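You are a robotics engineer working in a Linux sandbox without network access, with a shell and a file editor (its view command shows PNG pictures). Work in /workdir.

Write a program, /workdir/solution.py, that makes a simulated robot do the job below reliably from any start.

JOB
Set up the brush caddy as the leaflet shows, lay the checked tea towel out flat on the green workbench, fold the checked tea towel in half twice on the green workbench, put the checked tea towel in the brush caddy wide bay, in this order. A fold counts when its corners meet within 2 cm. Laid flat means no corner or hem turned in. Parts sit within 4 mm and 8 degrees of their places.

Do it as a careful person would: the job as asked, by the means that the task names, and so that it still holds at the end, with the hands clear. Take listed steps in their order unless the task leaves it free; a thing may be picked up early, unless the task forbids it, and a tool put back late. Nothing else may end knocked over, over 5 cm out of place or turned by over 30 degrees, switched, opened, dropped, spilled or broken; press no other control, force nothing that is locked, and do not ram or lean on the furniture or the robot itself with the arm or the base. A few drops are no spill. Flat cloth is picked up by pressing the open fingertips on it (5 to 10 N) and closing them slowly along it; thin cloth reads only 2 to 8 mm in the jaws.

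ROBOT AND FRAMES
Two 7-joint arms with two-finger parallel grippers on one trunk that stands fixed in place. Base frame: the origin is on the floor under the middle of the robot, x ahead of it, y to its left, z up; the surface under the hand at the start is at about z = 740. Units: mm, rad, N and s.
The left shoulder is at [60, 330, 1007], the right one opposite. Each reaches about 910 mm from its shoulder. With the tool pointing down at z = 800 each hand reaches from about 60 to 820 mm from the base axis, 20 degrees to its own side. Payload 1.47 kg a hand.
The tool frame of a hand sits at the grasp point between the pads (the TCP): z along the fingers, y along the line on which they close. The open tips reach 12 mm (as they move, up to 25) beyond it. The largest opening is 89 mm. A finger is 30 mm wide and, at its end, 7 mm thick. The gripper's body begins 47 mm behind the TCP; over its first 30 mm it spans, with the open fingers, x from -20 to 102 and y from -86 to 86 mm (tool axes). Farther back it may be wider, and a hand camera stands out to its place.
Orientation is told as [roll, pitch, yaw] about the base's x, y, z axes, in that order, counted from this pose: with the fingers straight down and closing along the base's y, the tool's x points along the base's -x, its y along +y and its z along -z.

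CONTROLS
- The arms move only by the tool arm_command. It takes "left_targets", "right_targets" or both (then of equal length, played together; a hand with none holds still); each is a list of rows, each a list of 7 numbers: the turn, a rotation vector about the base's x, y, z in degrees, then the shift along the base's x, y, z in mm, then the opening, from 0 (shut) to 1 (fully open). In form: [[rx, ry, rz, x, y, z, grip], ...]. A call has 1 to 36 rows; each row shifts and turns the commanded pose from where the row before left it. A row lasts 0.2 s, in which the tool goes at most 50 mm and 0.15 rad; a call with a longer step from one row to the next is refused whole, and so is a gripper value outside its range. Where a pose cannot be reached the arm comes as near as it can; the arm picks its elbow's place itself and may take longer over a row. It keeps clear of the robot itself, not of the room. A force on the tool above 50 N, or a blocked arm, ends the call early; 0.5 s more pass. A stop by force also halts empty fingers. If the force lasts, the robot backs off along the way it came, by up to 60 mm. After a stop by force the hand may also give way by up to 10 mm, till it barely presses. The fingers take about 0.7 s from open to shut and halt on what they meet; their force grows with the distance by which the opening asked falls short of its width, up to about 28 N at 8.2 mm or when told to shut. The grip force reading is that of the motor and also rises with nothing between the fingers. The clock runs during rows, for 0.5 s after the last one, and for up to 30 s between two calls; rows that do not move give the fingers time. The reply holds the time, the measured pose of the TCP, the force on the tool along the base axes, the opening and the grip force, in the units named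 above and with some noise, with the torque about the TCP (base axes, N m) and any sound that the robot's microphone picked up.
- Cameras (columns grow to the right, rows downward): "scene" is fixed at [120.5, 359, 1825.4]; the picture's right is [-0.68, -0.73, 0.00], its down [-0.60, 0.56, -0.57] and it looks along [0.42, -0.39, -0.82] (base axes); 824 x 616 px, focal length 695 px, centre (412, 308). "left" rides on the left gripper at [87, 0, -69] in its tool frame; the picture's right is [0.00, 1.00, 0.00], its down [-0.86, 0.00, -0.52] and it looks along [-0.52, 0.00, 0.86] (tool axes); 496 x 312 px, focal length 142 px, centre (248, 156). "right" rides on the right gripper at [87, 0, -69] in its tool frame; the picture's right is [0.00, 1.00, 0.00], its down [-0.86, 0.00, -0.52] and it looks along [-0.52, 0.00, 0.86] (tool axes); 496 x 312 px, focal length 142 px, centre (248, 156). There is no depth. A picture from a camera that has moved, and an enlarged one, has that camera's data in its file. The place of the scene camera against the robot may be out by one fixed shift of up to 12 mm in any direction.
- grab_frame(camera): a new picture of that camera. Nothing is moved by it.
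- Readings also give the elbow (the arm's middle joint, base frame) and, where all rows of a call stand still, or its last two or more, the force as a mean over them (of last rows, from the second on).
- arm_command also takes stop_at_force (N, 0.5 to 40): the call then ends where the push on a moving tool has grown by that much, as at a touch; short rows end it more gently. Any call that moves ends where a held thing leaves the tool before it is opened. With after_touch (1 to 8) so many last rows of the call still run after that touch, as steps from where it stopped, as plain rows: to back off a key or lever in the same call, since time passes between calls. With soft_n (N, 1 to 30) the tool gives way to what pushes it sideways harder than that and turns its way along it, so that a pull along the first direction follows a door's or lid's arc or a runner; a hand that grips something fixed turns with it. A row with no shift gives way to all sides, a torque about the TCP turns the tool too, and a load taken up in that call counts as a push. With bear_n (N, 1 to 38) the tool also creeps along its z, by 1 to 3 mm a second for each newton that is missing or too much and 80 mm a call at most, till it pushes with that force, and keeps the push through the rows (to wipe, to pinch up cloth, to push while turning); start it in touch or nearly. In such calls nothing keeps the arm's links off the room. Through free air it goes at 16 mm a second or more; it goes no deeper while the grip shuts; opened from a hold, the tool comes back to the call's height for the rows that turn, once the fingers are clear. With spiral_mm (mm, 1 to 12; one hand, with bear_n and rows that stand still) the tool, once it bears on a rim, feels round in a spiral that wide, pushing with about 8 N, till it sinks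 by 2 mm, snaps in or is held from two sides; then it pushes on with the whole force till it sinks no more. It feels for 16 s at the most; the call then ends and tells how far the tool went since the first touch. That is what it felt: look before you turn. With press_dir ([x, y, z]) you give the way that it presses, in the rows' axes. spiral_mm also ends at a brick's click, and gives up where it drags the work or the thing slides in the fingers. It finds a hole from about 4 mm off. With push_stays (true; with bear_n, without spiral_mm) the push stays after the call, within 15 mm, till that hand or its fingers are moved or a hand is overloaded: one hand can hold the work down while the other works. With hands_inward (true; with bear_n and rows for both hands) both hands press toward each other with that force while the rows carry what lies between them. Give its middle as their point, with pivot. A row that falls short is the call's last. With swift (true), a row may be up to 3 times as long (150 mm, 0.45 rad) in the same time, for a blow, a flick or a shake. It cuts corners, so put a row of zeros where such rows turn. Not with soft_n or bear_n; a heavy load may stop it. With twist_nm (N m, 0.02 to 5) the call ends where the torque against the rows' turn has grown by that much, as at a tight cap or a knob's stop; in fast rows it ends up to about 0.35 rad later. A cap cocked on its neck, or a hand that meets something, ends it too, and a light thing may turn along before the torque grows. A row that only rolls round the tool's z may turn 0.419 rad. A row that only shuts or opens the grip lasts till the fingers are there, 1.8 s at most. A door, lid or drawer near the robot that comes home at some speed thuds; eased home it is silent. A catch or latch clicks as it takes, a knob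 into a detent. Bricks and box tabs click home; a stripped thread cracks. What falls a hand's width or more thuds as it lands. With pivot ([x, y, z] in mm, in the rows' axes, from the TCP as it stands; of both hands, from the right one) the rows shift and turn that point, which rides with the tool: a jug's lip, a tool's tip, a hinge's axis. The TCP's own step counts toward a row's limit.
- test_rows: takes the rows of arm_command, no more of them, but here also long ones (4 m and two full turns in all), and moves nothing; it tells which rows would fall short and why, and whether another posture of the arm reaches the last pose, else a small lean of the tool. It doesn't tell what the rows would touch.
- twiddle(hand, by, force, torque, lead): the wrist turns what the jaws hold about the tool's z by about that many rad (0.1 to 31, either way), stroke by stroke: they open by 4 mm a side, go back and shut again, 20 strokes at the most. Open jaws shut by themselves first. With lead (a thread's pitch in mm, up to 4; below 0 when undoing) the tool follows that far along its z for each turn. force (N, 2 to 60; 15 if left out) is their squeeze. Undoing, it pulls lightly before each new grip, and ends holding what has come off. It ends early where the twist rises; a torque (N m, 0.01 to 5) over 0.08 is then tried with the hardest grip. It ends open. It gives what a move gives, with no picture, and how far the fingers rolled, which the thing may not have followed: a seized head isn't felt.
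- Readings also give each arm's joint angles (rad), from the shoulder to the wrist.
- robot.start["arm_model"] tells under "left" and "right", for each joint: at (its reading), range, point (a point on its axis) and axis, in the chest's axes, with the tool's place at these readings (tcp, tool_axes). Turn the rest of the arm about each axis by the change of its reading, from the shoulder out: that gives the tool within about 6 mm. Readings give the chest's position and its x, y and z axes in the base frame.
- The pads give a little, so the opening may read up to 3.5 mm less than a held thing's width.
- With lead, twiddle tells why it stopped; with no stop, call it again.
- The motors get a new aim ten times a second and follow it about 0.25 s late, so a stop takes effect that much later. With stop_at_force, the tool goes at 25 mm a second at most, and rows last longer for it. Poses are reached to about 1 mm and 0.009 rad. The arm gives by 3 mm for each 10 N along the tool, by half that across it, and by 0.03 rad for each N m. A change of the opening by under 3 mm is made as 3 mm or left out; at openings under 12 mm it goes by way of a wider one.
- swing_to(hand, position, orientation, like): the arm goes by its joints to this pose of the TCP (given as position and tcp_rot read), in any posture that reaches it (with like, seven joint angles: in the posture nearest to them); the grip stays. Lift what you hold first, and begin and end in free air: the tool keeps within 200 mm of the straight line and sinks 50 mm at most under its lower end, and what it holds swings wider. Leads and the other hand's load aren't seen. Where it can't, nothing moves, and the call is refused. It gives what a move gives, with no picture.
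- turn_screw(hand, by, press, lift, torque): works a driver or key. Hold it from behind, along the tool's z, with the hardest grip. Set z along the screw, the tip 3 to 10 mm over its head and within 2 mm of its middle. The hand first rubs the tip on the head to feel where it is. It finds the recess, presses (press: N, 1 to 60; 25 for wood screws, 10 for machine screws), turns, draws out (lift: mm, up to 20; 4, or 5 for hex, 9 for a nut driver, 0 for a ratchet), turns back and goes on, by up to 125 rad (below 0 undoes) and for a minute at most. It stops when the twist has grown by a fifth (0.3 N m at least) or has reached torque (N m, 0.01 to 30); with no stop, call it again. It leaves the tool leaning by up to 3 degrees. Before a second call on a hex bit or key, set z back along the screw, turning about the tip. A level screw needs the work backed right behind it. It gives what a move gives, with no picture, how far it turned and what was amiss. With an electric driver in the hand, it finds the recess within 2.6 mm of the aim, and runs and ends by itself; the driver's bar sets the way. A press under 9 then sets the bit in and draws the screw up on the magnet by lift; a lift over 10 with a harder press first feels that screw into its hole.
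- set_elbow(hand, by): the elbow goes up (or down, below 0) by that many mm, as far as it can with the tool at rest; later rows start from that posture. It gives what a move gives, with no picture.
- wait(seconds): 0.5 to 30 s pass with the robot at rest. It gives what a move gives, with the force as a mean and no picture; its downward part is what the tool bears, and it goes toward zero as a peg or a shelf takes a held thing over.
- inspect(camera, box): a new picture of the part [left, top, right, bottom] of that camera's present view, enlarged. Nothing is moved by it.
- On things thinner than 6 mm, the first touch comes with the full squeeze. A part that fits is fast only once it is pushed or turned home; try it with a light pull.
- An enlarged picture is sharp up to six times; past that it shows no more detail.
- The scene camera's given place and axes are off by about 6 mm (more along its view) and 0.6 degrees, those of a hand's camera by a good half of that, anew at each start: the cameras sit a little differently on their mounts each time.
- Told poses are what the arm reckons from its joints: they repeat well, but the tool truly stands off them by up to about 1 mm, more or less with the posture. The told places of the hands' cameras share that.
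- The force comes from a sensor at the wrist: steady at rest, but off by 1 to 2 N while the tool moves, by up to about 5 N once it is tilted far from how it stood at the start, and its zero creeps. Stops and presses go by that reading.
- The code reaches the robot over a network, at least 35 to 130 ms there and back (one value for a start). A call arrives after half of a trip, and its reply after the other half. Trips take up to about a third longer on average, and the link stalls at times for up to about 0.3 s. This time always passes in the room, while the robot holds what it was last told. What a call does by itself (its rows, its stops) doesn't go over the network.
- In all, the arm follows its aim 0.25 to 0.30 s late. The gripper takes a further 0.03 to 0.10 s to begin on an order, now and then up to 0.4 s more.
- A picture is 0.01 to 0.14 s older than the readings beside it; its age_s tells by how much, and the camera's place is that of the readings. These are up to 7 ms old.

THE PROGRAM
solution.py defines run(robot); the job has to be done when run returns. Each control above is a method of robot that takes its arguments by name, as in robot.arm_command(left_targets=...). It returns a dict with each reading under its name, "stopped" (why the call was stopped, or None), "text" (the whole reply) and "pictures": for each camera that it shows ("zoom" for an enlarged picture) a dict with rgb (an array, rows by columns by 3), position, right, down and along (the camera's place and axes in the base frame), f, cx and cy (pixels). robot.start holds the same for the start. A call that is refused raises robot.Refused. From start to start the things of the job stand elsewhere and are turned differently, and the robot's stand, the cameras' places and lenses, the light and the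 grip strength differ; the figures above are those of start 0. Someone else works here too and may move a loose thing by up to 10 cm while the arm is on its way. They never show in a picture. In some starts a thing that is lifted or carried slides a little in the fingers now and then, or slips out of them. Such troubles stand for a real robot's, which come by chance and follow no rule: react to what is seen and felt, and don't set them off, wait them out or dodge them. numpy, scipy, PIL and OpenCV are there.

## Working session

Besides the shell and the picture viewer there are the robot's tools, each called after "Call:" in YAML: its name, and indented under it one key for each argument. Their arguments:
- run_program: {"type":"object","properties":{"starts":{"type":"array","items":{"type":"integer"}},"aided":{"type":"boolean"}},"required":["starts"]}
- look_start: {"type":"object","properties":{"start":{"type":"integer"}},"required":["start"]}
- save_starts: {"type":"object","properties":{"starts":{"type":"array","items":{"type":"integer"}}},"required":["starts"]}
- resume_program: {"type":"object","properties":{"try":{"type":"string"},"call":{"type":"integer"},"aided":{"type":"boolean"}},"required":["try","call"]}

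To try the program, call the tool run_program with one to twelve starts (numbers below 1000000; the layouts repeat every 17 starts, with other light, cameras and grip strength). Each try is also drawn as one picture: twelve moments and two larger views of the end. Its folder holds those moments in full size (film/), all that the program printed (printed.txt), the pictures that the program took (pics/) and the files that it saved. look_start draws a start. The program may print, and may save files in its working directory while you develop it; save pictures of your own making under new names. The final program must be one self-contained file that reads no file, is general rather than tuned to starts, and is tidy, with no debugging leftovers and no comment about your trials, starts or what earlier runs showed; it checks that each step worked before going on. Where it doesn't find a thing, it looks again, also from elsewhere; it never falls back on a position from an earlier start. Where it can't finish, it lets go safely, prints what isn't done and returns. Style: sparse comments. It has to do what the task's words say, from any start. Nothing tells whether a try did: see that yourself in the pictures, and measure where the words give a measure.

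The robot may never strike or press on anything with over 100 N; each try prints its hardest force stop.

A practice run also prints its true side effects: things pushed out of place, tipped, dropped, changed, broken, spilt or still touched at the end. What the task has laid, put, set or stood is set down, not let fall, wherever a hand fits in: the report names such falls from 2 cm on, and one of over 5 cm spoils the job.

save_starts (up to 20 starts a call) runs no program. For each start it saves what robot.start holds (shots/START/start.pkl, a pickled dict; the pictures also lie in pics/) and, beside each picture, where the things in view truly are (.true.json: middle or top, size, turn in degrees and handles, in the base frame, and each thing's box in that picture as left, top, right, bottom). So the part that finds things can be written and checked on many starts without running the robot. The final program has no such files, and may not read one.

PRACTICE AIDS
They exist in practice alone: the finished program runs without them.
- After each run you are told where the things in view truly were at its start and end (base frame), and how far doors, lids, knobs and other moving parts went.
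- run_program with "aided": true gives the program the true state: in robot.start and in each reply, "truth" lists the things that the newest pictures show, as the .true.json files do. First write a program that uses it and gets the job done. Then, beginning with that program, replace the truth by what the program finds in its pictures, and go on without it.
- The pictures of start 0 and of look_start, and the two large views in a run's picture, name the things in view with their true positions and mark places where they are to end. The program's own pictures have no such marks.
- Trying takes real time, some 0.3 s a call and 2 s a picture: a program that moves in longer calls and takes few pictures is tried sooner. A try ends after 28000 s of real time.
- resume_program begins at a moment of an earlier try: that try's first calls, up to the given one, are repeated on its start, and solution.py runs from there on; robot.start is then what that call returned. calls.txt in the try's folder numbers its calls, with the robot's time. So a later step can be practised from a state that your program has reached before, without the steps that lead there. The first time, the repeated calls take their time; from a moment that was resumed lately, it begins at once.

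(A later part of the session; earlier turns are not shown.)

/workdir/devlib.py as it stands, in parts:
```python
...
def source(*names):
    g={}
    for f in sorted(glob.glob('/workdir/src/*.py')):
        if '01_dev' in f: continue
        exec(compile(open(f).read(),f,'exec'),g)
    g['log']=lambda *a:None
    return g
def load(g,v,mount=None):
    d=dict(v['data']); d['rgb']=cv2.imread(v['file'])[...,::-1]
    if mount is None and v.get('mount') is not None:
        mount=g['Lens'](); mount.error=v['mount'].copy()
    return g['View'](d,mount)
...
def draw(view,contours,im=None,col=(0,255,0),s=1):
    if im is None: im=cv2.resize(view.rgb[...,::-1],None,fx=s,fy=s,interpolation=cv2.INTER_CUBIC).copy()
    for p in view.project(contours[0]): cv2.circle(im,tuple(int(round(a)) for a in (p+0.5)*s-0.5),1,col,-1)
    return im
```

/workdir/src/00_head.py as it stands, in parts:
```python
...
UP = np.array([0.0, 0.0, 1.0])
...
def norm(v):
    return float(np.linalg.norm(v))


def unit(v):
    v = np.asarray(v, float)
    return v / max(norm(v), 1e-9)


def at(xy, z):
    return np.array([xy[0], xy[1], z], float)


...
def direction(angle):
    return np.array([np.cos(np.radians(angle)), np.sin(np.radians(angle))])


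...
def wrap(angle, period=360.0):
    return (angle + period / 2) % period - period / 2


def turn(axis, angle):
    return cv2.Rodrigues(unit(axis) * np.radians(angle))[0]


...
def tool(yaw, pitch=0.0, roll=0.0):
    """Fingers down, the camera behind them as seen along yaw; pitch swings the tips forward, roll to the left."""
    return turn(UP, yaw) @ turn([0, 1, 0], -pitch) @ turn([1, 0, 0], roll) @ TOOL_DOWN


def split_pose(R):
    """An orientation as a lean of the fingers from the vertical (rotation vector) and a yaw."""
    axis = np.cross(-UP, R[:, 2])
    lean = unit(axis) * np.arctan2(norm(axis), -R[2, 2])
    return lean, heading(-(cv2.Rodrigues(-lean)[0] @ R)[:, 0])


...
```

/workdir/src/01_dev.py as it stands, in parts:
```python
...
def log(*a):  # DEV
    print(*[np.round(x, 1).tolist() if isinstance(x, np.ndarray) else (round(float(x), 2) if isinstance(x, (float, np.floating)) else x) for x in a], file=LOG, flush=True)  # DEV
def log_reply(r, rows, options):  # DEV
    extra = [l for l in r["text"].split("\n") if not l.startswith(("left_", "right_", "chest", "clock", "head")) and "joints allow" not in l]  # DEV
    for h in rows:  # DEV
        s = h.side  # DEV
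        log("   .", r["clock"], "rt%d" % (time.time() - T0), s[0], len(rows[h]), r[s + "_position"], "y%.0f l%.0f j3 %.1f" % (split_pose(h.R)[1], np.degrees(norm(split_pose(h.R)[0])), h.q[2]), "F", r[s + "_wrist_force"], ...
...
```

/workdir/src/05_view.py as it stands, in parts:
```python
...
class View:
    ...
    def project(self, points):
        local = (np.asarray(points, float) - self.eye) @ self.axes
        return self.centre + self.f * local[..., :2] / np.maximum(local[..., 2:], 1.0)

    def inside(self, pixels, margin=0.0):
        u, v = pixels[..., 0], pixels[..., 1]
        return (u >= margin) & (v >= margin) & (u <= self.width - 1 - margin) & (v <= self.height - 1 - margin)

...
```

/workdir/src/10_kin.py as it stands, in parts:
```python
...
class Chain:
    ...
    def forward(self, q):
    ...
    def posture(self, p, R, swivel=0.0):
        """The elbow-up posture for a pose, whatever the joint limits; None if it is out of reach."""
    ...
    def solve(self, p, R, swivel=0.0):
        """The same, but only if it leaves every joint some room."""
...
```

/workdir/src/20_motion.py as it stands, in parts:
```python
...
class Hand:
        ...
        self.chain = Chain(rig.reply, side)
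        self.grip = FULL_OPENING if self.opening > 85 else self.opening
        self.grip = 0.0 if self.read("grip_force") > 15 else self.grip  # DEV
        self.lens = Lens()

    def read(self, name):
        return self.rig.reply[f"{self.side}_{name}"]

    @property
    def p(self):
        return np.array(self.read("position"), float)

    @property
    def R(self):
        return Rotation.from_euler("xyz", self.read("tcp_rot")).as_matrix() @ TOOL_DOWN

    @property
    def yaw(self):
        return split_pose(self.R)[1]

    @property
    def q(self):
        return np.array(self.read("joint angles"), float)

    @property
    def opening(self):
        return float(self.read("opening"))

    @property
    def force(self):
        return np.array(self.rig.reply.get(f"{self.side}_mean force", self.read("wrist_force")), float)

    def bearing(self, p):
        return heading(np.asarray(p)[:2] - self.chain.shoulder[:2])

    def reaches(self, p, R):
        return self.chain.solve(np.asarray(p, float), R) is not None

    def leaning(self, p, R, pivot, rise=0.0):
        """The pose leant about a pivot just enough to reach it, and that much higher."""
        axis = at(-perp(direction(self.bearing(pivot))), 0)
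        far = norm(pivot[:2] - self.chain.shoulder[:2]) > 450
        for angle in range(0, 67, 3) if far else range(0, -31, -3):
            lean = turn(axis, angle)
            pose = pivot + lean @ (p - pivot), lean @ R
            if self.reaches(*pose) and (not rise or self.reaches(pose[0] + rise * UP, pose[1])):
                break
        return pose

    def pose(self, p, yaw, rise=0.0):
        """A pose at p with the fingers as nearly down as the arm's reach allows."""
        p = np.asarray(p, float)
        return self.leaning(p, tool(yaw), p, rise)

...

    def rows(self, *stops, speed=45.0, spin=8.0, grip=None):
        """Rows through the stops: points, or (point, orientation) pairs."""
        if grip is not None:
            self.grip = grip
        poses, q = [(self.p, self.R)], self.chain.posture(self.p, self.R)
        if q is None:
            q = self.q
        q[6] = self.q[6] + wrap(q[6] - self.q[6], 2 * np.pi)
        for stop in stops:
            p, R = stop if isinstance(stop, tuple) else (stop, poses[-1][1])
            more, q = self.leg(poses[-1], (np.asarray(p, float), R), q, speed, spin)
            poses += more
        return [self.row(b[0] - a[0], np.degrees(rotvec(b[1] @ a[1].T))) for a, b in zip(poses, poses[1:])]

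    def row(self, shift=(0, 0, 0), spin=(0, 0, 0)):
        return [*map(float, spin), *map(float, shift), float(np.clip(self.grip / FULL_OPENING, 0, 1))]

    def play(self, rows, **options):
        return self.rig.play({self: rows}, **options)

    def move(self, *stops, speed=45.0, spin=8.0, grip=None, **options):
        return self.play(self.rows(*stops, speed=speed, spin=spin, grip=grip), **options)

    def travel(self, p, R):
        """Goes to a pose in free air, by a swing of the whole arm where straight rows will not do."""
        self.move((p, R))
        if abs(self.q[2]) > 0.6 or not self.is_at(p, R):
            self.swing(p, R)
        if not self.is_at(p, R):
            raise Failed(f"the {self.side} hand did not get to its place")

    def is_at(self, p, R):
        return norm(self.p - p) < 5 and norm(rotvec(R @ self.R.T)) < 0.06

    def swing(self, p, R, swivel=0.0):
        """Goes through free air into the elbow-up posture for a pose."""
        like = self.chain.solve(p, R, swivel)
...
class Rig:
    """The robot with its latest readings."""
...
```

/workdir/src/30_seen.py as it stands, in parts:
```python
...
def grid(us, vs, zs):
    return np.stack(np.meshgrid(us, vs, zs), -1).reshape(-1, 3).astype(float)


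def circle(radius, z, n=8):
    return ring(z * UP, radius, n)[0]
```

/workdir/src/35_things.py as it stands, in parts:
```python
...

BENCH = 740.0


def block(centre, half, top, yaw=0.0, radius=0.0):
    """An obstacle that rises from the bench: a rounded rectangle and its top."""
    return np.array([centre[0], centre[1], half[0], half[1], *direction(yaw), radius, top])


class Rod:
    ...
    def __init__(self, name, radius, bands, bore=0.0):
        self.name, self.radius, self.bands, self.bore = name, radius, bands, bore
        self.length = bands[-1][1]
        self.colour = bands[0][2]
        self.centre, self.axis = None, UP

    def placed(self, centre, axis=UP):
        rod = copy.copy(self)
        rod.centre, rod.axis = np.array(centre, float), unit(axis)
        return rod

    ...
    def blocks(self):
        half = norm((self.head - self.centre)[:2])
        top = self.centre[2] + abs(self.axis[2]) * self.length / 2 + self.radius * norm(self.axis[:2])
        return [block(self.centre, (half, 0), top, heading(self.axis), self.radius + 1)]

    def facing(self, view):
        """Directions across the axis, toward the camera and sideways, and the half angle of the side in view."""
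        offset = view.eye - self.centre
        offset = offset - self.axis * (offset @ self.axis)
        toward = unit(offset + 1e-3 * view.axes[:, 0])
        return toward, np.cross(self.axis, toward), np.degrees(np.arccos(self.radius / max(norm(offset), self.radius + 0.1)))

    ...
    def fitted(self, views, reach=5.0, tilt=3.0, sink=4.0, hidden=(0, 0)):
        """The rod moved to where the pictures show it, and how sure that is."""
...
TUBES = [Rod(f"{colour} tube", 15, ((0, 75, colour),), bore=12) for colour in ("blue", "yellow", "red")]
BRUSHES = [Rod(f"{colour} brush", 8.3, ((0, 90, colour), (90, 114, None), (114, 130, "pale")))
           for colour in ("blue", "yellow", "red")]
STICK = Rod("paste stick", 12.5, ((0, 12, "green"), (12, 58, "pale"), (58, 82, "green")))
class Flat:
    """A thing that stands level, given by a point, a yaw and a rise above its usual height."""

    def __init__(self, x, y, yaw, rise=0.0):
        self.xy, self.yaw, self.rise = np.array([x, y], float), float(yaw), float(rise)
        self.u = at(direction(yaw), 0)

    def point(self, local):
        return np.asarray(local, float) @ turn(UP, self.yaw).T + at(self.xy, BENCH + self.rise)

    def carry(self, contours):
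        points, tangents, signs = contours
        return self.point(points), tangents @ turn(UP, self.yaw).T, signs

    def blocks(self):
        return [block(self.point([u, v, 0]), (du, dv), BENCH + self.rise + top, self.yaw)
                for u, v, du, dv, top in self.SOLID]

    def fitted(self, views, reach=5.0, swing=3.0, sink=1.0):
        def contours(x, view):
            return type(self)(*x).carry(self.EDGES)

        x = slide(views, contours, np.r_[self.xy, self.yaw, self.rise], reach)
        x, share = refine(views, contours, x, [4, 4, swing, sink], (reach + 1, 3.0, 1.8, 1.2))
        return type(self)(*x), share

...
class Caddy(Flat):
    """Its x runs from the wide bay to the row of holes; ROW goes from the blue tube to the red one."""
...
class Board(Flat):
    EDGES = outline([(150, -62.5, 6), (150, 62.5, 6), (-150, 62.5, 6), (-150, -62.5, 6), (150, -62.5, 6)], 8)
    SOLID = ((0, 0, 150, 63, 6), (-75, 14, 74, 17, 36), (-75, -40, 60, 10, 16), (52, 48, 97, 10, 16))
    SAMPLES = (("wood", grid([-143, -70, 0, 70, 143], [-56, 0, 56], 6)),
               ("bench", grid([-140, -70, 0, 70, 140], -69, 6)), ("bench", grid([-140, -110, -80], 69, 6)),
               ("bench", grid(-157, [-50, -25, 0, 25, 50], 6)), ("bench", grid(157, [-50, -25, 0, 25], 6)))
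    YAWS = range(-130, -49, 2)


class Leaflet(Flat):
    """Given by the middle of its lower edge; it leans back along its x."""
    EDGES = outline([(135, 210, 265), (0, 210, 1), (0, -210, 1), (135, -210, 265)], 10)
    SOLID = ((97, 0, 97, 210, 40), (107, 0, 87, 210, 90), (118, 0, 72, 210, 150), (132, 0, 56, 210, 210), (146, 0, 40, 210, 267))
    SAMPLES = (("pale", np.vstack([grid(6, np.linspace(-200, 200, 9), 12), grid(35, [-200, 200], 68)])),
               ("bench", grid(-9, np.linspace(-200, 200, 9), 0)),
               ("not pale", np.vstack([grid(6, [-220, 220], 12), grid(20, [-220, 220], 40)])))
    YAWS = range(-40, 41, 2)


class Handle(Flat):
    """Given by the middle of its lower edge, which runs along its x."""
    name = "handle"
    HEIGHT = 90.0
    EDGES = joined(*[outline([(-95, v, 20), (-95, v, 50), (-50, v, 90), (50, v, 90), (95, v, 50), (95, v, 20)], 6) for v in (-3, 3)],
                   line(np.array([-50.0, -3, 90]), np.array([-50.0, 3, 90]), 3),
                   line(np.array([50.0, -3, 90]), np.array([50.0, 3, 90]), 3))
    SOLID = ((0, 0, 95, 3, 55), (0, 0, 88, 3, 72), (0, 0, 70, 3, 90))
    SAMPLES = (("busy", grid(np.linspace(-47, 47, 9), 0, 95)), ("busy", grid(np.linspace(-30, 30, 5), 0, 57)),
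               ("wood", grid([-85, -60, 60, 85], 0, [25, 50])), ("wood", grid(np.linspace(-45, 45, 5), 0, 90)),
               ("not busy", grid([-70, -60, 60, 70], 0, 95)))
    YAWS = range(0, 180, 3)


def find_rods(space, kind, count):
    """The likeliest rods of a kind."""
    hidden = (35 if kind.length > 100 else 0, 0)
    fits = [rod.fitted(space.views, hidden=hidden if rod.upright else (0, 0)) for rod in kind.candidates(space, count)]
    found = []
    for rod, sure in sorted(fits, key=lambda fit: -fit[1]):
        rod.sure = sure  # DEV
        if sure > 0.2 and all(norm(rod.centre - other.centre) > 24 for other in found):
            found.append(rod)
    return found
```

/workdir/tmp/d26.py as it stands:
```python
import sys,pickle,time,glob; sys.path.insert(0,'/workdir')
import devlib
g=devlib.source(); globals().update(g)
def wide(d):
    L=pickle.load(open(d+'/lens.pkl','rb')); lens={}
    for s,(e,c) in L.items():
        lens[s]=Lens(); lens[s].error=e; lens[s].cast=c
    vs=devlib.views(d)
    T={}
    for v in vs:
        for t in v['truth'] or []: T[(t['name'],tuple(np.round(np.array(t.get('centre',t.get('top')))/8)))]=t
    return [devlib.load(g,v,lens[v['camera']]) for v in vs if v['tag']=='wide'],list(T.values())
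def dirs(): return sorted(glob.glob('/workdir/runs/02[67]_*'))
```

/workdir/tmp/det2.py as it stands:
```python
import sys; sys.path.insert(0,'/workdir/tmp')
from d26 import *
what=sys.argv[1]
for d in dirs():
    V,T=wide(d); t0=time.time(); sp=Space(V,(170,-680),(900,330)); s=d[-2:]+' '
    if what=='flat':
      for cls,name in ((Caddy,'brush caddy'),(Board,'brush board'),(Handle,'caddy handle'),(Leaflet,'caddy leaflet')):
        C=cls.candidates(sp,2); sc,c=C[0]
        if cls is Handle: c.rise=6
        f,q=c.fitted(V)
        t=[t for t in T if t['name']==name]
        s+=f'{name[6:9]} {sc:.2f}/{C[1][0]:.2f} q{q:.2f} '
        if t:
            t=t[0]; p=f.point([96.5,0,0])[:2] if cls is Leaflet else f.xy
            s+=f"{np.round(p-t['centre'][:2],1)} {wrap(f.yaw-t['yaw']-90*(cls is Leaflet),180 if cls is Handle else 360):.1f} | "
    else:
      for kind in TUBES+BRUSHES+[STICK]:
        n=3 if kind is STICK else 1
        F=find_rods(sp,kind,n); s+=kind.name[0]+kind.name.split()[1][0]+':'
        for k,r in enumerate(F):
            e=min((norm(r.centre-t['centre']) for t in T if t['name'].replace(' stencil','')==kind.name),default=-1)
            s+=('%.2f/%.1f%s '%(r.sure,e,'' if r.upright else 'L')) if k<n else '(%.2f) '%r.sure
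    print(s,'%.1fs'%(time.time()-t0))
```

```bash
cd /workdir; python3 - <<'EOF'
import re
p='src/35_things.py'; s=open(p).read()
s=s.replace('''        self.length = bands[-1][1]
        self.colour = bands[0][2]
''','''        self.length, self.width = bands[-1][1], 2 * radius
        self.colour = bands[0][2]
''')
s=s.replace('''    def facing(self, view):
''','''    @property
    def floor(self):
        return self.centre[2] - (self.length / 2 if self.upright else self.radius)

    def frames(self):
        """All the orientations in which it looks the same; their z is its axis."""
        y = np.array([0.0, 1, 0]) if self.upright else unit(np.cross(UP, self.axis))
        x = unit(np.cross(y, self.axis))
        frame = np.array([x, np.cross(self.axis, x), self.axis]).T
        if self.upright:
            return [frame @ turn(UP, spin) for spin in range(0, 360, 15)]
        frames = [frame, frame @ turn(UP, 180)]
        return frames + [f @ turn([0, 1, 0], 180) for f in frames if self.bore]

    def holds(self):
        """Ways to grip it: a cost and the tool's pose in its frame."""
        ways = []
        if self.upright:
            for pitch in (0, 10, -10, 20, -20, 32, -32, 44):
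                for cost, depth in ((0, 16), (1, 10), (4, 4)):
                    ways.append((cost + (pitch / 12) ** 2, pitch, depth + 8 * (self.length > 100), 13))
        else:
            for pitch in (35, 45, 60, 75, 90, 105, 120, -60, -75, -90, -105, -120):
                sin, cos = np.abs(direction(pitch))[::-1]
                ahead = TIP - (self.radius - 2.5 - 15 * cos) / sin
                for depth in np.arange(16, self.length / 2 + 6, 12):
                    ways.append((abs(depth - 22) / 15 + (abs(pitch) - 35) / 10, pitch, depth + 13 * direction(pitch)[0], ahead))
        return [(cost, (self.length / 2 - depth) * UP - ahead * tool(0, pitch)[:, 2], tool(0, pitch))
                for cost, pitch, depth, ahead in ways]

    def hull(self):
        return np.vstack([circle(self.radius, z) for z in np.linspace(-0.5, 0.5, 7) * self.length])

    def facing(self, view):
''')
s=s.replace('''BENCH = 740.0
''','''BENCH = 740.0
TIP = 23.5
''')
s=s.replace('''        self.u = at(direction(yaw), 0)

''','''
''')
s=s.replace('''    def carry(self, contours):
''','''    def local(self, point):
        return (point - self.point([0, 0, 0])) @ turn(UP, self.yaw)

    def carry(self, contours):
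''')
s=s.replace('''    SAMPLES = (("wood", grid([-143, -70, 0, 70, 143], [-56, 0, 56], 6)),
               ("bench", grid([-140, -70, 0, 70, 140], -69, 6)), ("bench", grid([-140, -110, -80], 69, 6)),
               ("bench", grid(-157, [-50, -25, 0, 25, 50], 6)), ("bench", grid(157, [-50, -25, 0, 25], 6)))
''','''    SAMPLES = (("wood", grid(np.linspace(-143, 143, 9), -56, 6)), ("wood", grid([-143, 143], [-40, -20], 6)),
               ("brown", grid([-140, -100, -50, -10], 14, 36)), ("bench", grid(np.linspace(-140, 140, 9), -69, 6)),
               ("bench", grid([-157, 157], [-55, -35, -15], 6)))
''')
s=s.replace('''    name = "handle"
    HEIGHT = 90.0
''','''    name, width, upright = "handle", 6.0, True
''')
s=s.replace('''    SOLID = ((0, 0, 95, 3, 55), (0, 0, 88, 3, 72), (0, 0, 70, 3, 90))''','''    SOLID = ((0, 0, 95, 4, 55), (0, 0, 88, 4, 72), (0, 0, 70, 4, 90))''')
s=s.replace('''    YAWS = range(0, 180, 3)

''','''    YAWS = range(0, 180, 3)

    @property
    def centre(self):
        return self.point([0, 0, 0])

    @property
    def floor(self):
        return self.centre[2]

    def frames(self):
        return [turn(UP, self.yaw + spin) for spin in (0, 180)]

    def holds(self):
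        return [(abs(u) / 30 + (pitch / 12) ** 2, np.array([u, 0, 90 - 6.0]) - (TIP - 6) * tool(0, pitch)[:, 2], tool(0, pitch))
                for pitch in (0, 10, -10, 20, -20) for u in (0, 30, -30)]

    def hull(self):
        return grid(np.linspace(-95, 95, 17), 0, [0, 50])

''')
open(p,'w').write(s)

p='src/20_motion.py'; s=open(p).read()
s=s.replace('''    def rows(self, *stops, speed=45.0, spin=8.0, grip=None):
        """Rows through the stops: points, or (point, orientation) pairs."""
        if grip is not None:
            self.grip = grip
        poses, q = [(self.p, self.R)], self.chain.posture(self.p, self.R)
''','''    def path(self, *stops, speed=45.0, spin=8.0):
        """The poses, row by row, through the stops: points, or (point, orientation) pairs."""
        poses, q = [(self.p, self.R)], self.chain.posture(self.p, self.R)
''')
s=s.replace('''            poses += more
        return [self.row(''','''            poses += more
        return poses

    def rows(self, *stops, speed=45.0, spin=8.0, grip=None):
        if grip is not None:
            self.grip = grip
        poses = self.path(*stops, speed=speed, spin=spin)
        return [self.row(''')
s=s.replace('''        self.move((p, R))
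        if abs(self.q[2]) > 0.6 or not self.is_at(p, R):
            self.swing(p, R)
        if not self.is_at(p, R):
''','''        self.move((p, R))
        if abs(self.q[2]) > 0.6:
            self.raise_elbow()
        if not self.is_at(p, R):
            self.move((p, R))
        if not self.is_at(p, R):
            self.move(self.leaning(at(self.p, max(self.p[2], BENCH + 280)), self.R, self.p))
            self.swing(*self.leaning(at(p, max(p[2], BENCH + 280)), R, p))
            self.move((p, R))
        if not self.is_at(p, R):
''')
s=s.replace('''    def is_at(self, p, R):''','''    def raise_elbow(self):
        try:
            self.rig.reply = self.rig.robot.set_elbow(hand=self.side, by=200)
        except self.rig.robot.Refused as e:
            log("elbow refused", e)  # DEV
            return
        log_reply(self.rig.reply, {self: []}, {"elbow": self.q.tolist()})  # DEV

    def is_at(self, p, R):''')
open(p,'w').write(s)
EOF
cat > src/50_grasp.py <<'EOF'
# ---------------------------------------------------------------- planning grasps

SPARE = 12.0
HOVER = 48.0


def gripper(opening):
    """Points on the fingers, the body, the camera and the wrist, in the tool frame."""
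    half = opening / 2
    profile = np.vstack([[(half, TIP), (half + 7, TIP), (half + 7, 14), (half + 13, 12), (half + 13, 0)],
                         np.linspace((half + 13, -18), (52 + 0.43 * opening, -40 - 0.26 * opening), 6)])
    return np.vstack([[(x, side * y, z) for x in (-15, -5, 5, 15) for side in (-1, 1) for y, z in profile],
                      grid(np.linspace(-28, 28, 6), np.linspace(-53, 53, 11), -47),
                      grid(np.linspace(38, 102, 7), np.linspace(-25, 25, 5), -55), grid(102, [-25, 0, 25], [-70, -85]),
                      grid([-38, 38], np.linspace(-53, 53, 8), [-75, -100, -125]),
                      *[circle(50, z, 12) for z in range(-150, -260, -25)]])


def clearance(points, blocks):
    """The least distance between a set of points and the blocks."""
    offset = points[..., None, :2] - blocks[:, :2]
    along = np.abs(offset[..., 0] * blocks[:, 4] + offset[..., 1] * blocks[:, 5]) - blocks[:, 2]
    across = np.abs(offset[..., 1] * blocks[:, 4] - offset[..., 0] * blocks[:, 5]) - blocks[:, 3]
    flat = np.hypot(np.maximum(along, 0), np.maximum(across, 0)) + np.minimum(np.maximum(along, across), 0) - blocks[:, 6]
    over = points[..., None, 2] - blocks[:, 7]
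    gaps = np.where((flat > 0) & (over > 0), np.hypot(flat, over), np.maximum(flat, over))
    return gaps.min((-1, -2), initial=100)


def posed(points, poses):
    return np.array([p + points @ R.T for p, R in poses])


def stances(thing, hold, blocks):
    """The poses with which the open gripper can have a hold on a thing, each with a cost, the roomiest first."""
    poses = [(thing.centre + frame @ hold[1], frame @ hold[2]) for frame in thing.frames()]
    points = posed(gripper(thing.width + SPARE), poses)
    near = np.linalg.norm(blocks[:, :2] - thing.centre[:2], axis=1) < 260 + blocks[:, 2:4].max(1)
    gaps = clearance(points, blocks[near & (blocks[:, 7] > thing.floor + 1)])
    found = [(max(0, 11 - gap) ** 2 / 8, pose) for gap, pose, low in zip(gaps, poses, points[..., 2].min(1))
             if gap > 2 and low > thing.floor + 2 and pose[1][2, 2] < -0.5]
    return sorted(found, key=lambda stance: stance[0])


def best_stance(hand, found, rise, blocks):
    """The cheapest of the stances that a hand can take and rise from."""
    def cost(stance):
        p, R = stance[1]
        return (stance[0] + ((norm(p[:2] - hand.chain.shoulder[:2]) - 470) / 170) ** 2
                + (wrap(split_pose(R)[1] - hand.bearing(p) + 180) / 140) ** 2)

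    for stance in sorted(found, key=cost):
        p, R = stance[1]
        if abs(wrap(split_pose(R)[1] - hand.bearing(p))) < 12 or norm(p - 250 * R[:, 2] - hand.chain.shoulder) > 760:
            continue
        q = hand.chain.solve(p + rise * UP, R)
        q = hand.chain.solve(p, R) if q is not None else None
        if q is not None and abs(q[5]) > 0.25:
            joints = hand.chain.forward(q)[2]
            if clearance(np.linspace(joints[3], joints[5], 8), blocks) > 65:
                return cost(stance), stance[1]
    return np.inf, None


class Move:
    """Which hand takes a part where, and with what poses."""

    def __init__(self, cost, hand, part, pick, goal, place):
        self.cost, self.hand, self.part, self.pick, self.goal, self.place = cost, hand, part, pick, goal, place


def plan_move(hands, part, goal, depth, blocks):
    """The cheapest way to take a part to a goal that is entered from depth above; None if there is none."""
    best = None
    for hold in sorted(part.holds(), key=lambda hold: hold[0]):
        if best and hold[0] + 1 > best.cost:
            break
        places = stances(goal, hold, blocks)
        picks = places and stances(part, hold, blocks)
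        if not picks or best and hold[0] + picks[0][0] + places[0][0] + 1 > best.cost:
            continue
        for hand in hands:
            first, pick = best_stance(hand, picks, HOVER, blocks)
            second, place = best_stance(hand, places if pick else [], max(HOVER, depth + SPARE), blocks)
            if place and (best is None or hold[0] + first + second < best.cost):
                best = Move(hold[0] + first + second, hand, part, pick, goal, place)
    return best


EOF
cat > tmp/plan.py <<'EOF'
import sys,pickle,time,glob,json; sys.path.insert(0,'/workdir')
import devlib
g=devlib.source(); globals().update(g)
LEAF=json.load(open('/workdir/exp/leaf.json')); LEAF['0']=[770,-174,-88]
class R0:
    def __init__(s,start): s.start=start
def layout(n):
    T={}
    for f in glob.glob(f'/workdir/shots/{n}/pics/*.true.json'):
        for t in json.load(open(f))['things']: T[(t['name'],tuple(t.get('centre',t.get('top'))))]=t
    rig=Rig(R0(pickle.load(open(f'/workdir/shots/{n}/start.pkl','rb'))))
    fixed=[]; parts=[]
    for (name,c),t in T.items():
        if name=='brush caddy': caddy=Caddy(c[0],c[1],t['yaw']); fixed.append(caddy)
        elif name=='brush board': fixed.append(Board(c[0],c[1],t['yaw']))
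        elif name=='caddy handle': parts.append(Handle(c[0],c[1],t['yaw'],6))
        for k in TUBES+BRUSHES+[STICK]:
            if k.name==name.replace(' stencil',''):
                ax=UP if c[2]>770 else at(direction(t['yaw']+90),0)
                if k is STICK and c[2]<770: ax=-ax
                parts.append(k.placed(c,ax))
    if str(n) in LEAF:
        L=LEAF[str(n)]; fixed.append(Leaflet(*(np.array(L[:2])-96.5*direction(L[2]+90)),L[2]+90))
    return rig,caddy,fixed,parts
def desc(m):
    if m is None: return 'NONE'
    f=lambda P:'y%.0f l%.0f'%(split_pose(P[1])[1],np.degrees(norm(split_pose(P[1])[0])))
    return '%s c%.1f (%s > %s)'%(m.hand.side[0],m.cost,f(m.pick),f(m.place))
if __name__=='__main__':
  for n in map(int,sys.argv[1:]):
    rig,caddy,fixed,parts=layout(n); H=[rig.left,rig.right]; t0=time.time(); print('== layout',n)
    steps=[(k,caddy.point([76,v,8+37.5]),14) for k,v in zip(TUBES,Caddy.ROW)]+[(k,caddy.point([76,v,22+65]),61) for k,v in zip(BRUSHES,Caddy.ROW)]+[(STICK,caddy.point([125,v,8+41]),20) for v in Caddy.ROW]
    steps=[(k.placed(c),d) for k,c,d in steps]+[(Handle(*caddy.point([45.3,0,0])[:2],caddy.yaw+90,8),33)]
    for seat,depth in steps:
        part=min([p for p in parts if p.name==seat.name],key=lambda p:not p.upright); parts.remove(part)
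        B=np.array([b for t in fixed+parts for b in t.blocks()])
        m=plan_move(H,part,seat,depth,B); s=desc(m)
        if (m is None or m.cost>14) and part.name!='handle':
            up=part.placed(caddy.point([-55,0,8+part.length/2])); m1=plan_move(H,part,up,0,B); m2=plan_move(H,up,seat,depth,B)
            s+='\n      via up: '+desc(m1)+' '+desc(m2)
            if m1 is None:
                for yaw in range(0,360,45):
                    ax=at(direction(caddy.yaw+yaw),0); ly=part.placed(caddy.point([-55,0,8+part.radius])-25*ax,ax)
                    m1=plan_move(H,part,ly,0,B); m2=m1 and plan_move(H,ly,seat,depth,B)
                    if m1 and m2: s+='\n      via lying %d: '%yaw+desc(m1)+' '+desc(m2)
        if m is None or m.cost>7 or not part.upright: print('  ',seat.name,'' if part.upright else 'LYING',s)
        fixed.append(seat)
    print('   %.1fs'%(time.time()-t0))
EOF
(python3 tmp/plan.py 0 1 2 3 4 5 6 7 > tmp/p1.txt &  python3 tmp/plan.py 8 9 10 11 12 13 14 15 16 > tmp/p2.txt; wait); cat tmp/p1.txt tmp/p2.txt
```

```text
== layout 0
   blue tube LYING NONE
      via up: NONE l c0.1 (y135 l0 > y120 l0)
   paste stick LYING r c3.2 (y95 l55 > y90 l35)
   handle  r c7.5 (y-89 l0 > y177 l0)
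   2.6s
== layout 1
   blue tube LYING l c4.1 (y-141 l30 > y135 l60)
   paste stick LYING NONE
      via up: NONE l c0.8 (y135 l0 > y90 l0)
      via lying 0: r c6.4 (y91 l0 > y-93 l0) r c5.5 (y-93 l30 > y120 l60)
      via lying 45: r c6.7 (y91 l0 > y-48 l0) r c4.1 (y-48 l30 > y120 l60)
      via lying 90: r c6.5 (y-89 l0 > y177 l0) r c2.4 (y-3 l55 > y90 l35)
      via lying 135: r c6.4 (y-89 l0 > y-138 l0) l c3.4 (y42 l55 > y60 l35)
      via lying 180: r c6.4 (y-89 l0 > y-93 l0) r c2.6 (y87 l55 > y90 l35)
      via lying 225: r c6.9 (y91 l0 > y132 l0) r c2.6 (y132 l55 > y120 l35)
      via lying 270: r c6.5 (y91 l0 > y177 l0) r c1.7 (y177 l55 > y90 l35)
      via lying 315: r c6.4 (y91 l0 > y-138 l0) r c3.7 (y-138 l30 > y120 l60)
   handle  r c7.2 (y-90 l0 > y177 l0)
   3.6s
== layout 2
   blue tube LYING NONE
      via up: NONE l c0.1 (y135 l0 > y120 l0)
      via lying 0: l c5.7 (y-179 l15 > y86 l15) l c1.6 (y-94 l55 > y120 l35)
      via lying 45: r c6.5 (y-179 l15 > y-49 l15) r c3.1 (y-49 l45 > y-150 l45)
      via lying 90: l c5.7 (y-179 l15 > y176 l15) l c1.9 (y176 l45 > y165 l45)
      via lying 135: l c5.9 (y-179 l15 > y41 l15) l c2.0 (y41 l55 > y120 l35)
      via lying 180: l c5.6 (y-179 l15 > y86 l15) l c0.7 (y86 l55 > y120 l35)
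      via lying 225: l c6.4 (y-179 l15 > y131 l15) l c1.6 (y131 l55 > y120 l35)
      via lying 270: l c5.7 (y-179 l15 > y176 l15) l c0.7 (y176 l55 > y120 l35)
      via lying 315: l c6.0 (y-179 l15 > y41 l15) l c2.0 (y-139 l55 > y120 l35)
   yellow tube  l c8.5 (y45 l0 > y135 l0)
   handle  r c7.4 (y-88 l0 > y176 l0)
   2.8s
== layout 3
   handle  r c7.3 (y-93 l0 > y-179 l0)
   1.4s
== layout 4
   handle  r c7.7 (y-91 l0 > y-177 l0)
   0.8s
== layout 5
   red tube LYING l c5.1 (y62 l55 > y-135 l35)
   handle  r c7.5 (y-89 l0 > y-176 l0)
   2.5s
== layout 6
   handle  r c7.4 (y-87 l0 > y176 l0)
   1.0s
== layout 7
   handle  r c7.7 (y-88 l0 > y178 l0)
   0.5s
== layout 8
   blue tube LYING NONE
      via up: NONE l c0.3 (y135 l0 > y120 l0)
      via lying 0: l c6.1 (y174 l15 > y94 l15) r c1.3 (y-86 l55 > y-150 l35)
      via lying 45: l c7.4 (y174 l0 > y139 l0) r c2.6 (y-41 l45 > y-150 l45)
      via lying 90: l c6.1 (y174 l15 > y-176 l15) l c2.1 (y-176 l45 > y165 l45)
      via lying 135: l c6.3 (y174 l15 > y49 l15) l c2.2 (y49 l55 > y150 l35)
      via lying 180: l c6.1 (y174 l15 > y94 l15) l c0.9 (y94 l55 > y150 l35)
      via lying 225: l c7.3 (y174 l0 > y139 l0) l c1.8 (y139 l55 > y150 l35)
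      via lying 270: l c6.1 (y174 l15 > y-176 l15) l c0.9 (y-176 l55 > y150 l35)
      via lying 315: l c6.4 (y174 l15 > y49 l15) l c2.3 (y-131 l55 > y150 l35)
   handle  r c7.5 (y-90 l0 > y-176 l0)
   2.7s
== layout 9
   yellow tube LYING NONE
      via up: NONE l c0.3 (y135 l0 > y135 l0)
      via lying 0: l c5.7 (y-173 l15 > y90 l15) r c2.1 (y-90 l45 > y-120 l45)
      via lying 45: l c6.5 (y-173 l15 > y135 l15) r c1.7 (y-45 l55 > y-120 l35)
      via lying 90: l c5.8 (y-173 l15 > y-180 l15) r c2.2 (y-180 l45 > y-120 l45)
      via lying 135: l c6.0 (y-173 l15 > y45 l15) l c1.6 (y45 l55 > y90 l35)
      via lying 180: l c5.7 (y-173 l15 > y90 l15) l c1.2 (y90 l55 > y-150 l35)
      via lying 225: l c6.5 (y-173 l15 > y135 l15) l c1.3 (y135 l55 > y90 l35)
      via lying 270: l c5.7 (y-173 l15 > y180 l15) r c1.0 (y180 l55 > y-150 l35)
      via lying 315: l c6.0 (y-173 l15 > y45 l15) l c2.9 (y-135 l45 > y-120 l45)
   handle  r c7.2 (y-91 l0 > y180 l0)
   3.0s
== layout 10
   yellow tube LYING NONE
      via up: NONE l c0.8 (y120 l0 > y135 l0)
      via lying 0: r c7.6 (y-175 l0 > y-88 l0) l c2.6 (y92 l45 > y-165 l45)
      via lying 45: l c7.6 (y-175 l0 > y137 l0) r c2.7 (y-43 l55 > y-120 l35)
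      via lying 90: l c7.8 (y-175 l0 > y-178 l0) l c2.7 (y-178 l45 > y-165 l45)
      via lying 135: r c7.8 (y-175 l0 > y-133 l0) l c2.5 (y47 l55 > y-135 l35)
      via lying 180: l c7.7 (y-175 l0 > y92 l0) l c1.5 (y92 l55 > y180 l35)
      via lying 225: l c7.7 (y-175 l0 > y137 l0) l c2.2 (y137 l55 > y-135 l35)
      via lying 270: r c7.5 (y-175 l0 > y-178 l0) l c1.7 (y-178 l55 > y180 l35)
      via lying 315: r c7.4 (y-175 l0 > y-133 l0) l c3.1 (y-133 l45 > y-165 l45)
   handle  r c7.4 (y-90 l0 > y-178 l0)
   4.9s
== layout 11
   blue tube  l c11.8 (y180 l0 > y120 l0)
   yellow tube  r c10.0 (y-165 l20 > y165 l20)
   paste stick LYING r c7.5 (y-179 l30 > y135 l60)
   handle  r c7.5 (y-89 l0 > y-178 l0)
   1.7s
== layout 12
   blue tube LYING l c0.7 (y87 l55 > y120 l35)
   handle  r c7.2 (y-89 l0 > y180 l0)
   0.4s
== layout 13
   handle  r c7.7 (y-90 l0 > y177 l0)
   0.7s
== layout 14
   paste stick LYING r c2.6 (y95 l45 > y90 l45)
   handle  r c7.8 (y-91 l0 > y-177 l0)
   2.7s
== layout 15
   yellow tube  r c7.0 (y-120 l20 > y-90 l20)
   handle  r c7.2 (y-90 l0 > y-175 l0)
   1.2s
== layout 16
   red tube LYING NONE
      via up: NONE r c0.6 (y-135 l0 > y-165 l0)
      via lying 0: l c5.7 (y179 l15 > y91 l15) r c2.9 (y-89 l45 > y-90 l45)
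      via lying 45: r c6.7 (y179 l15 > y-44 l15) r c2.8 (y-44 l55 > y-90 l35)
      via lying 90: l c5.8 (y179 l15 > y-179 l15) r c3.2 (y-179 l45 > y-90 l45)
      via lying 135: l c6.0 (y179 l15 > y46 l15) l c3.5 (y46 l55 > y-120 l35)
      via lying 180: l c5.7 (y179 l15 > y91 l15) r c2.2 (y91 l55 > y-90 l35)
      via lying 225: r c6.6 (y179 l15 > y136 l15) r c2.7 (y136 l55 > y-90 l35)
      via lying 270: l c5.8 (y179 l15 > y-179 l15) r c1.4 (y-179 l55 > y-90 l35)
      via lying 315: l c6.0 (y179 l15 > y46 l15) l c4.3 (y-134 l45 > y-90 l45)
   handle  r c7.3 (y-92 l0 > y-179 l0)
   2.8s
```

```bash
cd /workdir; cat > tmp/l1.py <<'EOF'
import sys; sys.path.insert(0,'/workdir/tmp')
from d26 import *
d='/workdir/runs/026_start34'
V,T=wide(d)
L=Leaflet(*(np.array([770,-174])-96.5*direction(2)),2)
f,q=L.fitted(V); print(L.xy,f.xy,f.yaw,q)
ims=[devlib.draw(v,f.carry(f.EDGES)) for v in V if v.inside(v.project(np.array([695,60,754.])))]
print([i.shape for i in ims],[t for t in T if 'leaf' in t['name']])
cv2.imwrite('/workdir/tmp/m.png',np.hstack(ims))
EOF
python3 tmp/l1.py
```

```text
[ 673.55878519 -177.36780143] [ 674.09738283 -177.27298885] 1.846645367750214 0.2866231475573961
[(312, 496, 3), (312, 496, 3)] [{'name': 'caddy leaflet', 'centre': [770.0, -174.0, 873.0], 'size': [420.0, 193.0, 265.0], 'yaw': -88.0, 'tilt': 0, 'foot_top_z': [740.0, 1005.0]}]
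```

View /workdir/tmp/m.png

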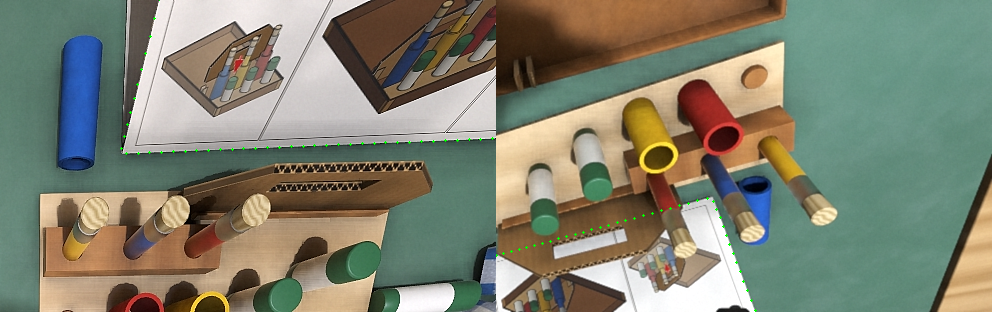

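View /workdir/start0/pics/000_scene.png

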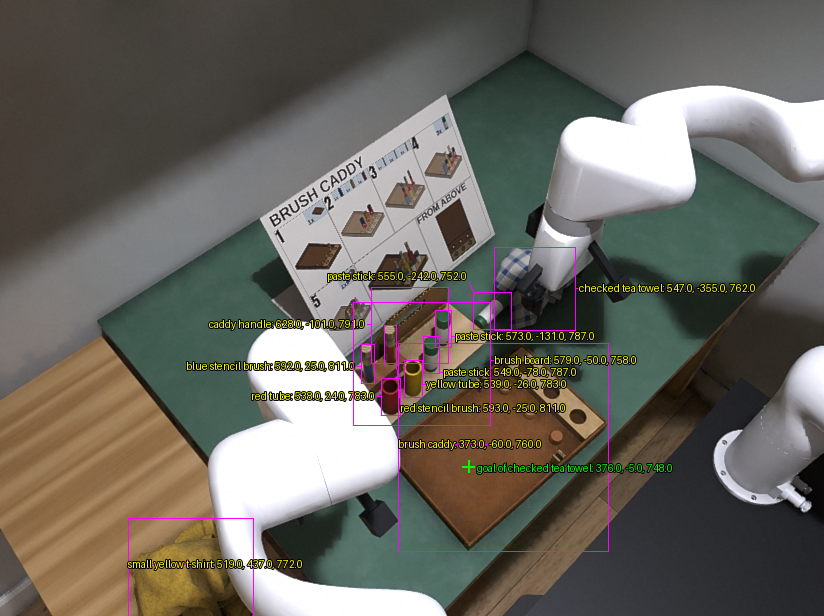

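```bash
cd /workdir; python3 - <<'EOF'
p='src/35_things.py'; s=open(p).read()
s=s.replace('''def block(centre, half, top, yaw=0.0, radius=0.0):
    """An obstacle that rises from the bench: a rounded rectangle and its top."""
    return np.array([centre[0], centre[1], half[0], half[1], *direction(yaw), radius, top])''','''def block(centre, half, top, yaw=0.0, radius=0.0, slope=0.0):
    """An obstacle that rises from the bench: a rounded rectangle and its top, which may slope along it."""
    return np.array([centre[0], centre[1], half[0], half[1], *direction(yaw), radius, top, slope])''')
s=s.replace('''    SOLID = ((97, 0, 97, 210, 40), (107, 0, 87, 210, 90), (118, 0, 72, 210, 150), (132, 0, 56, 210, 210), (146, 0, 40, 210, 267))
''','''    SOLID = ((97, 0, 98, 211, 194),)
    SLOPE = 265 / 135
''')
s=s.replace('''        return [block(self.point([u, v, 0]), (du, dv), BENCH + self.rise + top, self.yaw)
''','''        return [block(self.point([u, v, 0]), (du, dv), BENCH + self.rise + top, self.yaw, slope=self.SLOPE)
''')
s=s.replace('''    """A thing that stands level, given by a point, a yaw and a rise above its usual height."""
''','''    """A thing that stands level, given by a point, a yaw and a rise above its usual height."""
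    SLOPE = 0.0
''')
s=s.replace('''    def carry(self, contours):
''','''    def covers(self, points, margin=0.0):
        u, v, du, dv, _ = self.SOLID[0]
        return np.all(np.abs((points[..., :2] - self.xy) @ turn(UP, self.yaw)[:2, :2] - (u, v)) < (du + margin, dv + margin), -1)

    def carry(self, contours):
''')
s=s.replace('''    def local(self, point):
        return (point - self.point([0, 0, 0])) @ turn(UP, self.yaw)

''','')
s=s.replace("for pitch in (35, 45, 60, 75, 90, 105, 120, -60, -75, -90, -105, -120):","for pitch in (35, 45, 60, 74, 82, 90, 105, 120, -60, -74, -82, -90, -105, -120):")
s=s.replace("np.arange(16, self.length / 2 + 6, 12)","np.arange(10, self.length / 2 + 6, 9)")
s=s[:s.index('def find_rods')]
open(p,'w').write(s)
p='src/50_grasp.py'; s=open(p).read()
s=s.replace('''    along = np.abs(offset[..., 0] * blocks[:, 4] + offset[..., 1] * blocks[:, 5]) - blocks[:, 2]
''','''    ahead = offset[..., 0] * blocks[:, 4] + offset[..., 1] * blocks[:, 5]
    along = np.abs(ahead) - blocks[:, 2]
''')
s=s.replace('''    over = points[..., None, 2] - blocks[:, 7]
''','''    over = (points[..., None, 2] - blocks[:, 7] - ahead * blocks[:, 8]) / np.hypot(1, blocks[:, 8])
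''')
s=s.replace("pose[1][2, 2] < -0.5]","pose[1][2, 2] < (-0.68 if thing.upright else -0.5)]")
open(p,'w').write(s)
EOF
python3 tmp/plan.py 0 1 11 | cut -c1-150; python3 tmp/det2.py flat
```

```text
== layout 0
   blue tube LYING NONE
      via up: NONE l c0.1 (y135 l0 > y120 l0)
      via lying 0: l c12.5 (y179 l16 > y87 l16) r c1.0 (y-93 l55 > y-150 l35)
      via lying 45: l c12.9 (y179 l8 > y132 l8) r c2.2 (y-48 l45 > y-150 l45)
      via lying 90: l c12.5 (y179 l16 > y177 l16) l c1.9 (y177 l45 > y-150 l45)
      via lying 135: l c12.8 (y179 l16 > y42 l16) l c1.8 (y42 l55 > y120 l35)
      via lying 180: l c12.5 (y179 l16 > y87 l16) l c0.5 (y87 l55 > y120 l35)
      via lying 225: l c12.7 (y179 l8 > y132 l8) l c1.4 (y132 l55 > y120 l35)
      via lying 270: l c12.5 (y179 l16 > y177 l16) l c0.5 (y177 l55 > y120 l35)
      via lying 315: l c12.8 (y179 l16 > y-138 l16) l c1.8 (y-138 l55 > y120 l35)
   paste stick LYING r c3.0 (y95 l55 > y120 l35)
   handle  r c7.5 (y-89 l0 > y177 l0)
   4.1s
== layout 1
   blue tube LYING NONE
      via up: NONE l c0.1 (y135 l0 > y120 l0)
      via lying 0: l c4.0 (y-141 l30 > y87 l30) r c1.3 (y-93 l55 > y-150 l35)
      via lying 45: l c4.7 (y-141 l30 > y132 l30) r c2.5 (y-48 l45 > y-150 l45)
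      via lying 90: l c4.6 (y39 l30 > y177 l30) l c1.6 (y177 l45 > y105 l45)
      via lying 135: l c4.8 (y39 l30 > y42 l30) l c1.7 (y42 l55 > y120 l35)
      via lying 180: l c4.5 (y39 l30 > y87 l30) l c0.4 (y87 l55 > y120 l35)
      via lying 225: l c4.4 (y39 l30 > y132 l30) r c2.7 (y132 l45 > y-150 l45)
      via lying 270: l c4.5 (y39 l30 > y177 l30) l c0.4 (y177 l55 > y120 l35)
      via lying 315: l c4.8 (y39 l30 > y-138 l30) l c1.8 (y-138 l55 > y120 l35)
   paste stick LYING NONE
      via up: NONE l c0.8 (y135 l0 > y90 l0)
      via lying 0: r c6.1 (y91 l16 > y-93 l16) r c9.1 (y-93 l45 > y120 l45)
      via lying 45: r c6.3 (y91 l16 > y-48 l16) r c13.3 (y-48 l45 > y90 l45)
      via lying 90: r c6.2 (y-89 l16 > y177 l16) r c2.3 (y-3 l55 > y120 l35)
      via lying 135: r c6.1 (y-89 l16 > y-138 l16) l c3.2 (y42 l55 > y60 l35)
      via lying 180: r c6.2 (y-89 l16 > y-93 l16) r c2.5 (y87 l55 > y120 l35)
      via lying 225: r c6.5 (y91 l16 > y132 l16) r c2.2 (y132 l55 > y120 l35)
      via lying 270: r c6.1 (y91 l16 > y177 l16) r c1.7 (y177 l55 > y120 l35)
      via lying 315: r c6.2 (y91 l8 > y-138 l8) r c12.9 (y-138 l45 > y90 l45)
   handle  r c7.2 (y-90 l0 > y177 l0)
   9.6s
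== layout 11
   blue tube  l c11.8 (y180 l0 > y120 l0)
   yellow tube  r c10.0 (y-165 l20 > y165 l20)
   paste stick LYING NONE
      via up: l c4.8 (y-179 l45 > y165 l45) r c0.7 (y-135 l0 > y105 l0)
   handle  r c7.5 (y-89 l0 > y-178 l0)
   2.6s
34 cad 0.69/0.31 q0.44 [ 0.3 -0.8] -0.3 | boa 0.59/0.22 q0.52 [-0.4 -0.4] -0.1 | han 0.48/0.25 q0.43 [-0.4 -0.4] -0.3 | lea 0.53/0.53 q0.28 [-157.2  129.3] -1.1 |  1.7s
36 cad 0.66/0.30 q0.32 [ 0.3 -0.3] -0.5 | boa 0.42/0.12 q0.42 [-0.2 -0.6] -0.0 | han 0.49/0.23 q0.47 [-0.1 -0.9] -0.5 | lea 0.71/0.62 q0.10  1.6s
38 cad 0.75/0.34 q0.38 [0.1 0.5] -0.5 | boa 0.73/0.25 q0.33 [-0.7  1. ] -0.1 | han 0.50/0.28 q0.29 [-0.7  2.3] 0.2 | lea 0.55/0.55 q0.20 [-205.9  128.7] -16.1 |  1.6s
39 cad 0.66/0.30 q0.28 [ 1.3 -1.1] -1.0 | boa 0.51/0.22 q0.58 [ 0.2 -0.4] -0.4 | han 0.21/0.16 q0.24 [ 0.5 -0.9] -0.8 | lea 0.60/0.58 q0.30 [-208.9  176.3] 8.6 |  1.6s
44 cad 0.77/0.33 q0.35 [-0.6 -1.5] 0.1 | boa 0.30/0.17 q0.46 [ 0.1 -0.8] 0.0 | han 0.48/0.22 q0.38 [-0.4 -1. ] -0.3 | lea 0.57/0.55 q0.22 [-177.8  240.7] -8.0 |  1.7s
45 cad 0.79/0.33 q0.33 [0.3 1. ] 0.8 | boa 0.63/0.24 q0.43 [-1.1  0.1] 0.2 | han 0.67/0.26 q0.41 [0.3 2.4] 0.2 | lea 0.58/0.54 q0.26 [-203.   198.1] -10.6 |  1.7s
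46 cad 0.64/0.29 q0.35 [ 0.7 -0.5] -0.0 | boa 0.52/0.12 q0.45 [1.1 0.1] -0.1 | han 0.47/0.21 q0.37 [1.5 1.7] -0.8 | lea 0.80/0.58 q0.26  1.7s
47 cad 0.81/0.37 q0.41 [-0.1 -0.1] 0.6 | boa 0.46/0.19 q0.43 [-0.6  0.2] 0.1 | han 0.37/0.17 q0.24 [-0.4 -0.4] -0.4 | lea 0.55/0.52 q0.20  1.7s
```

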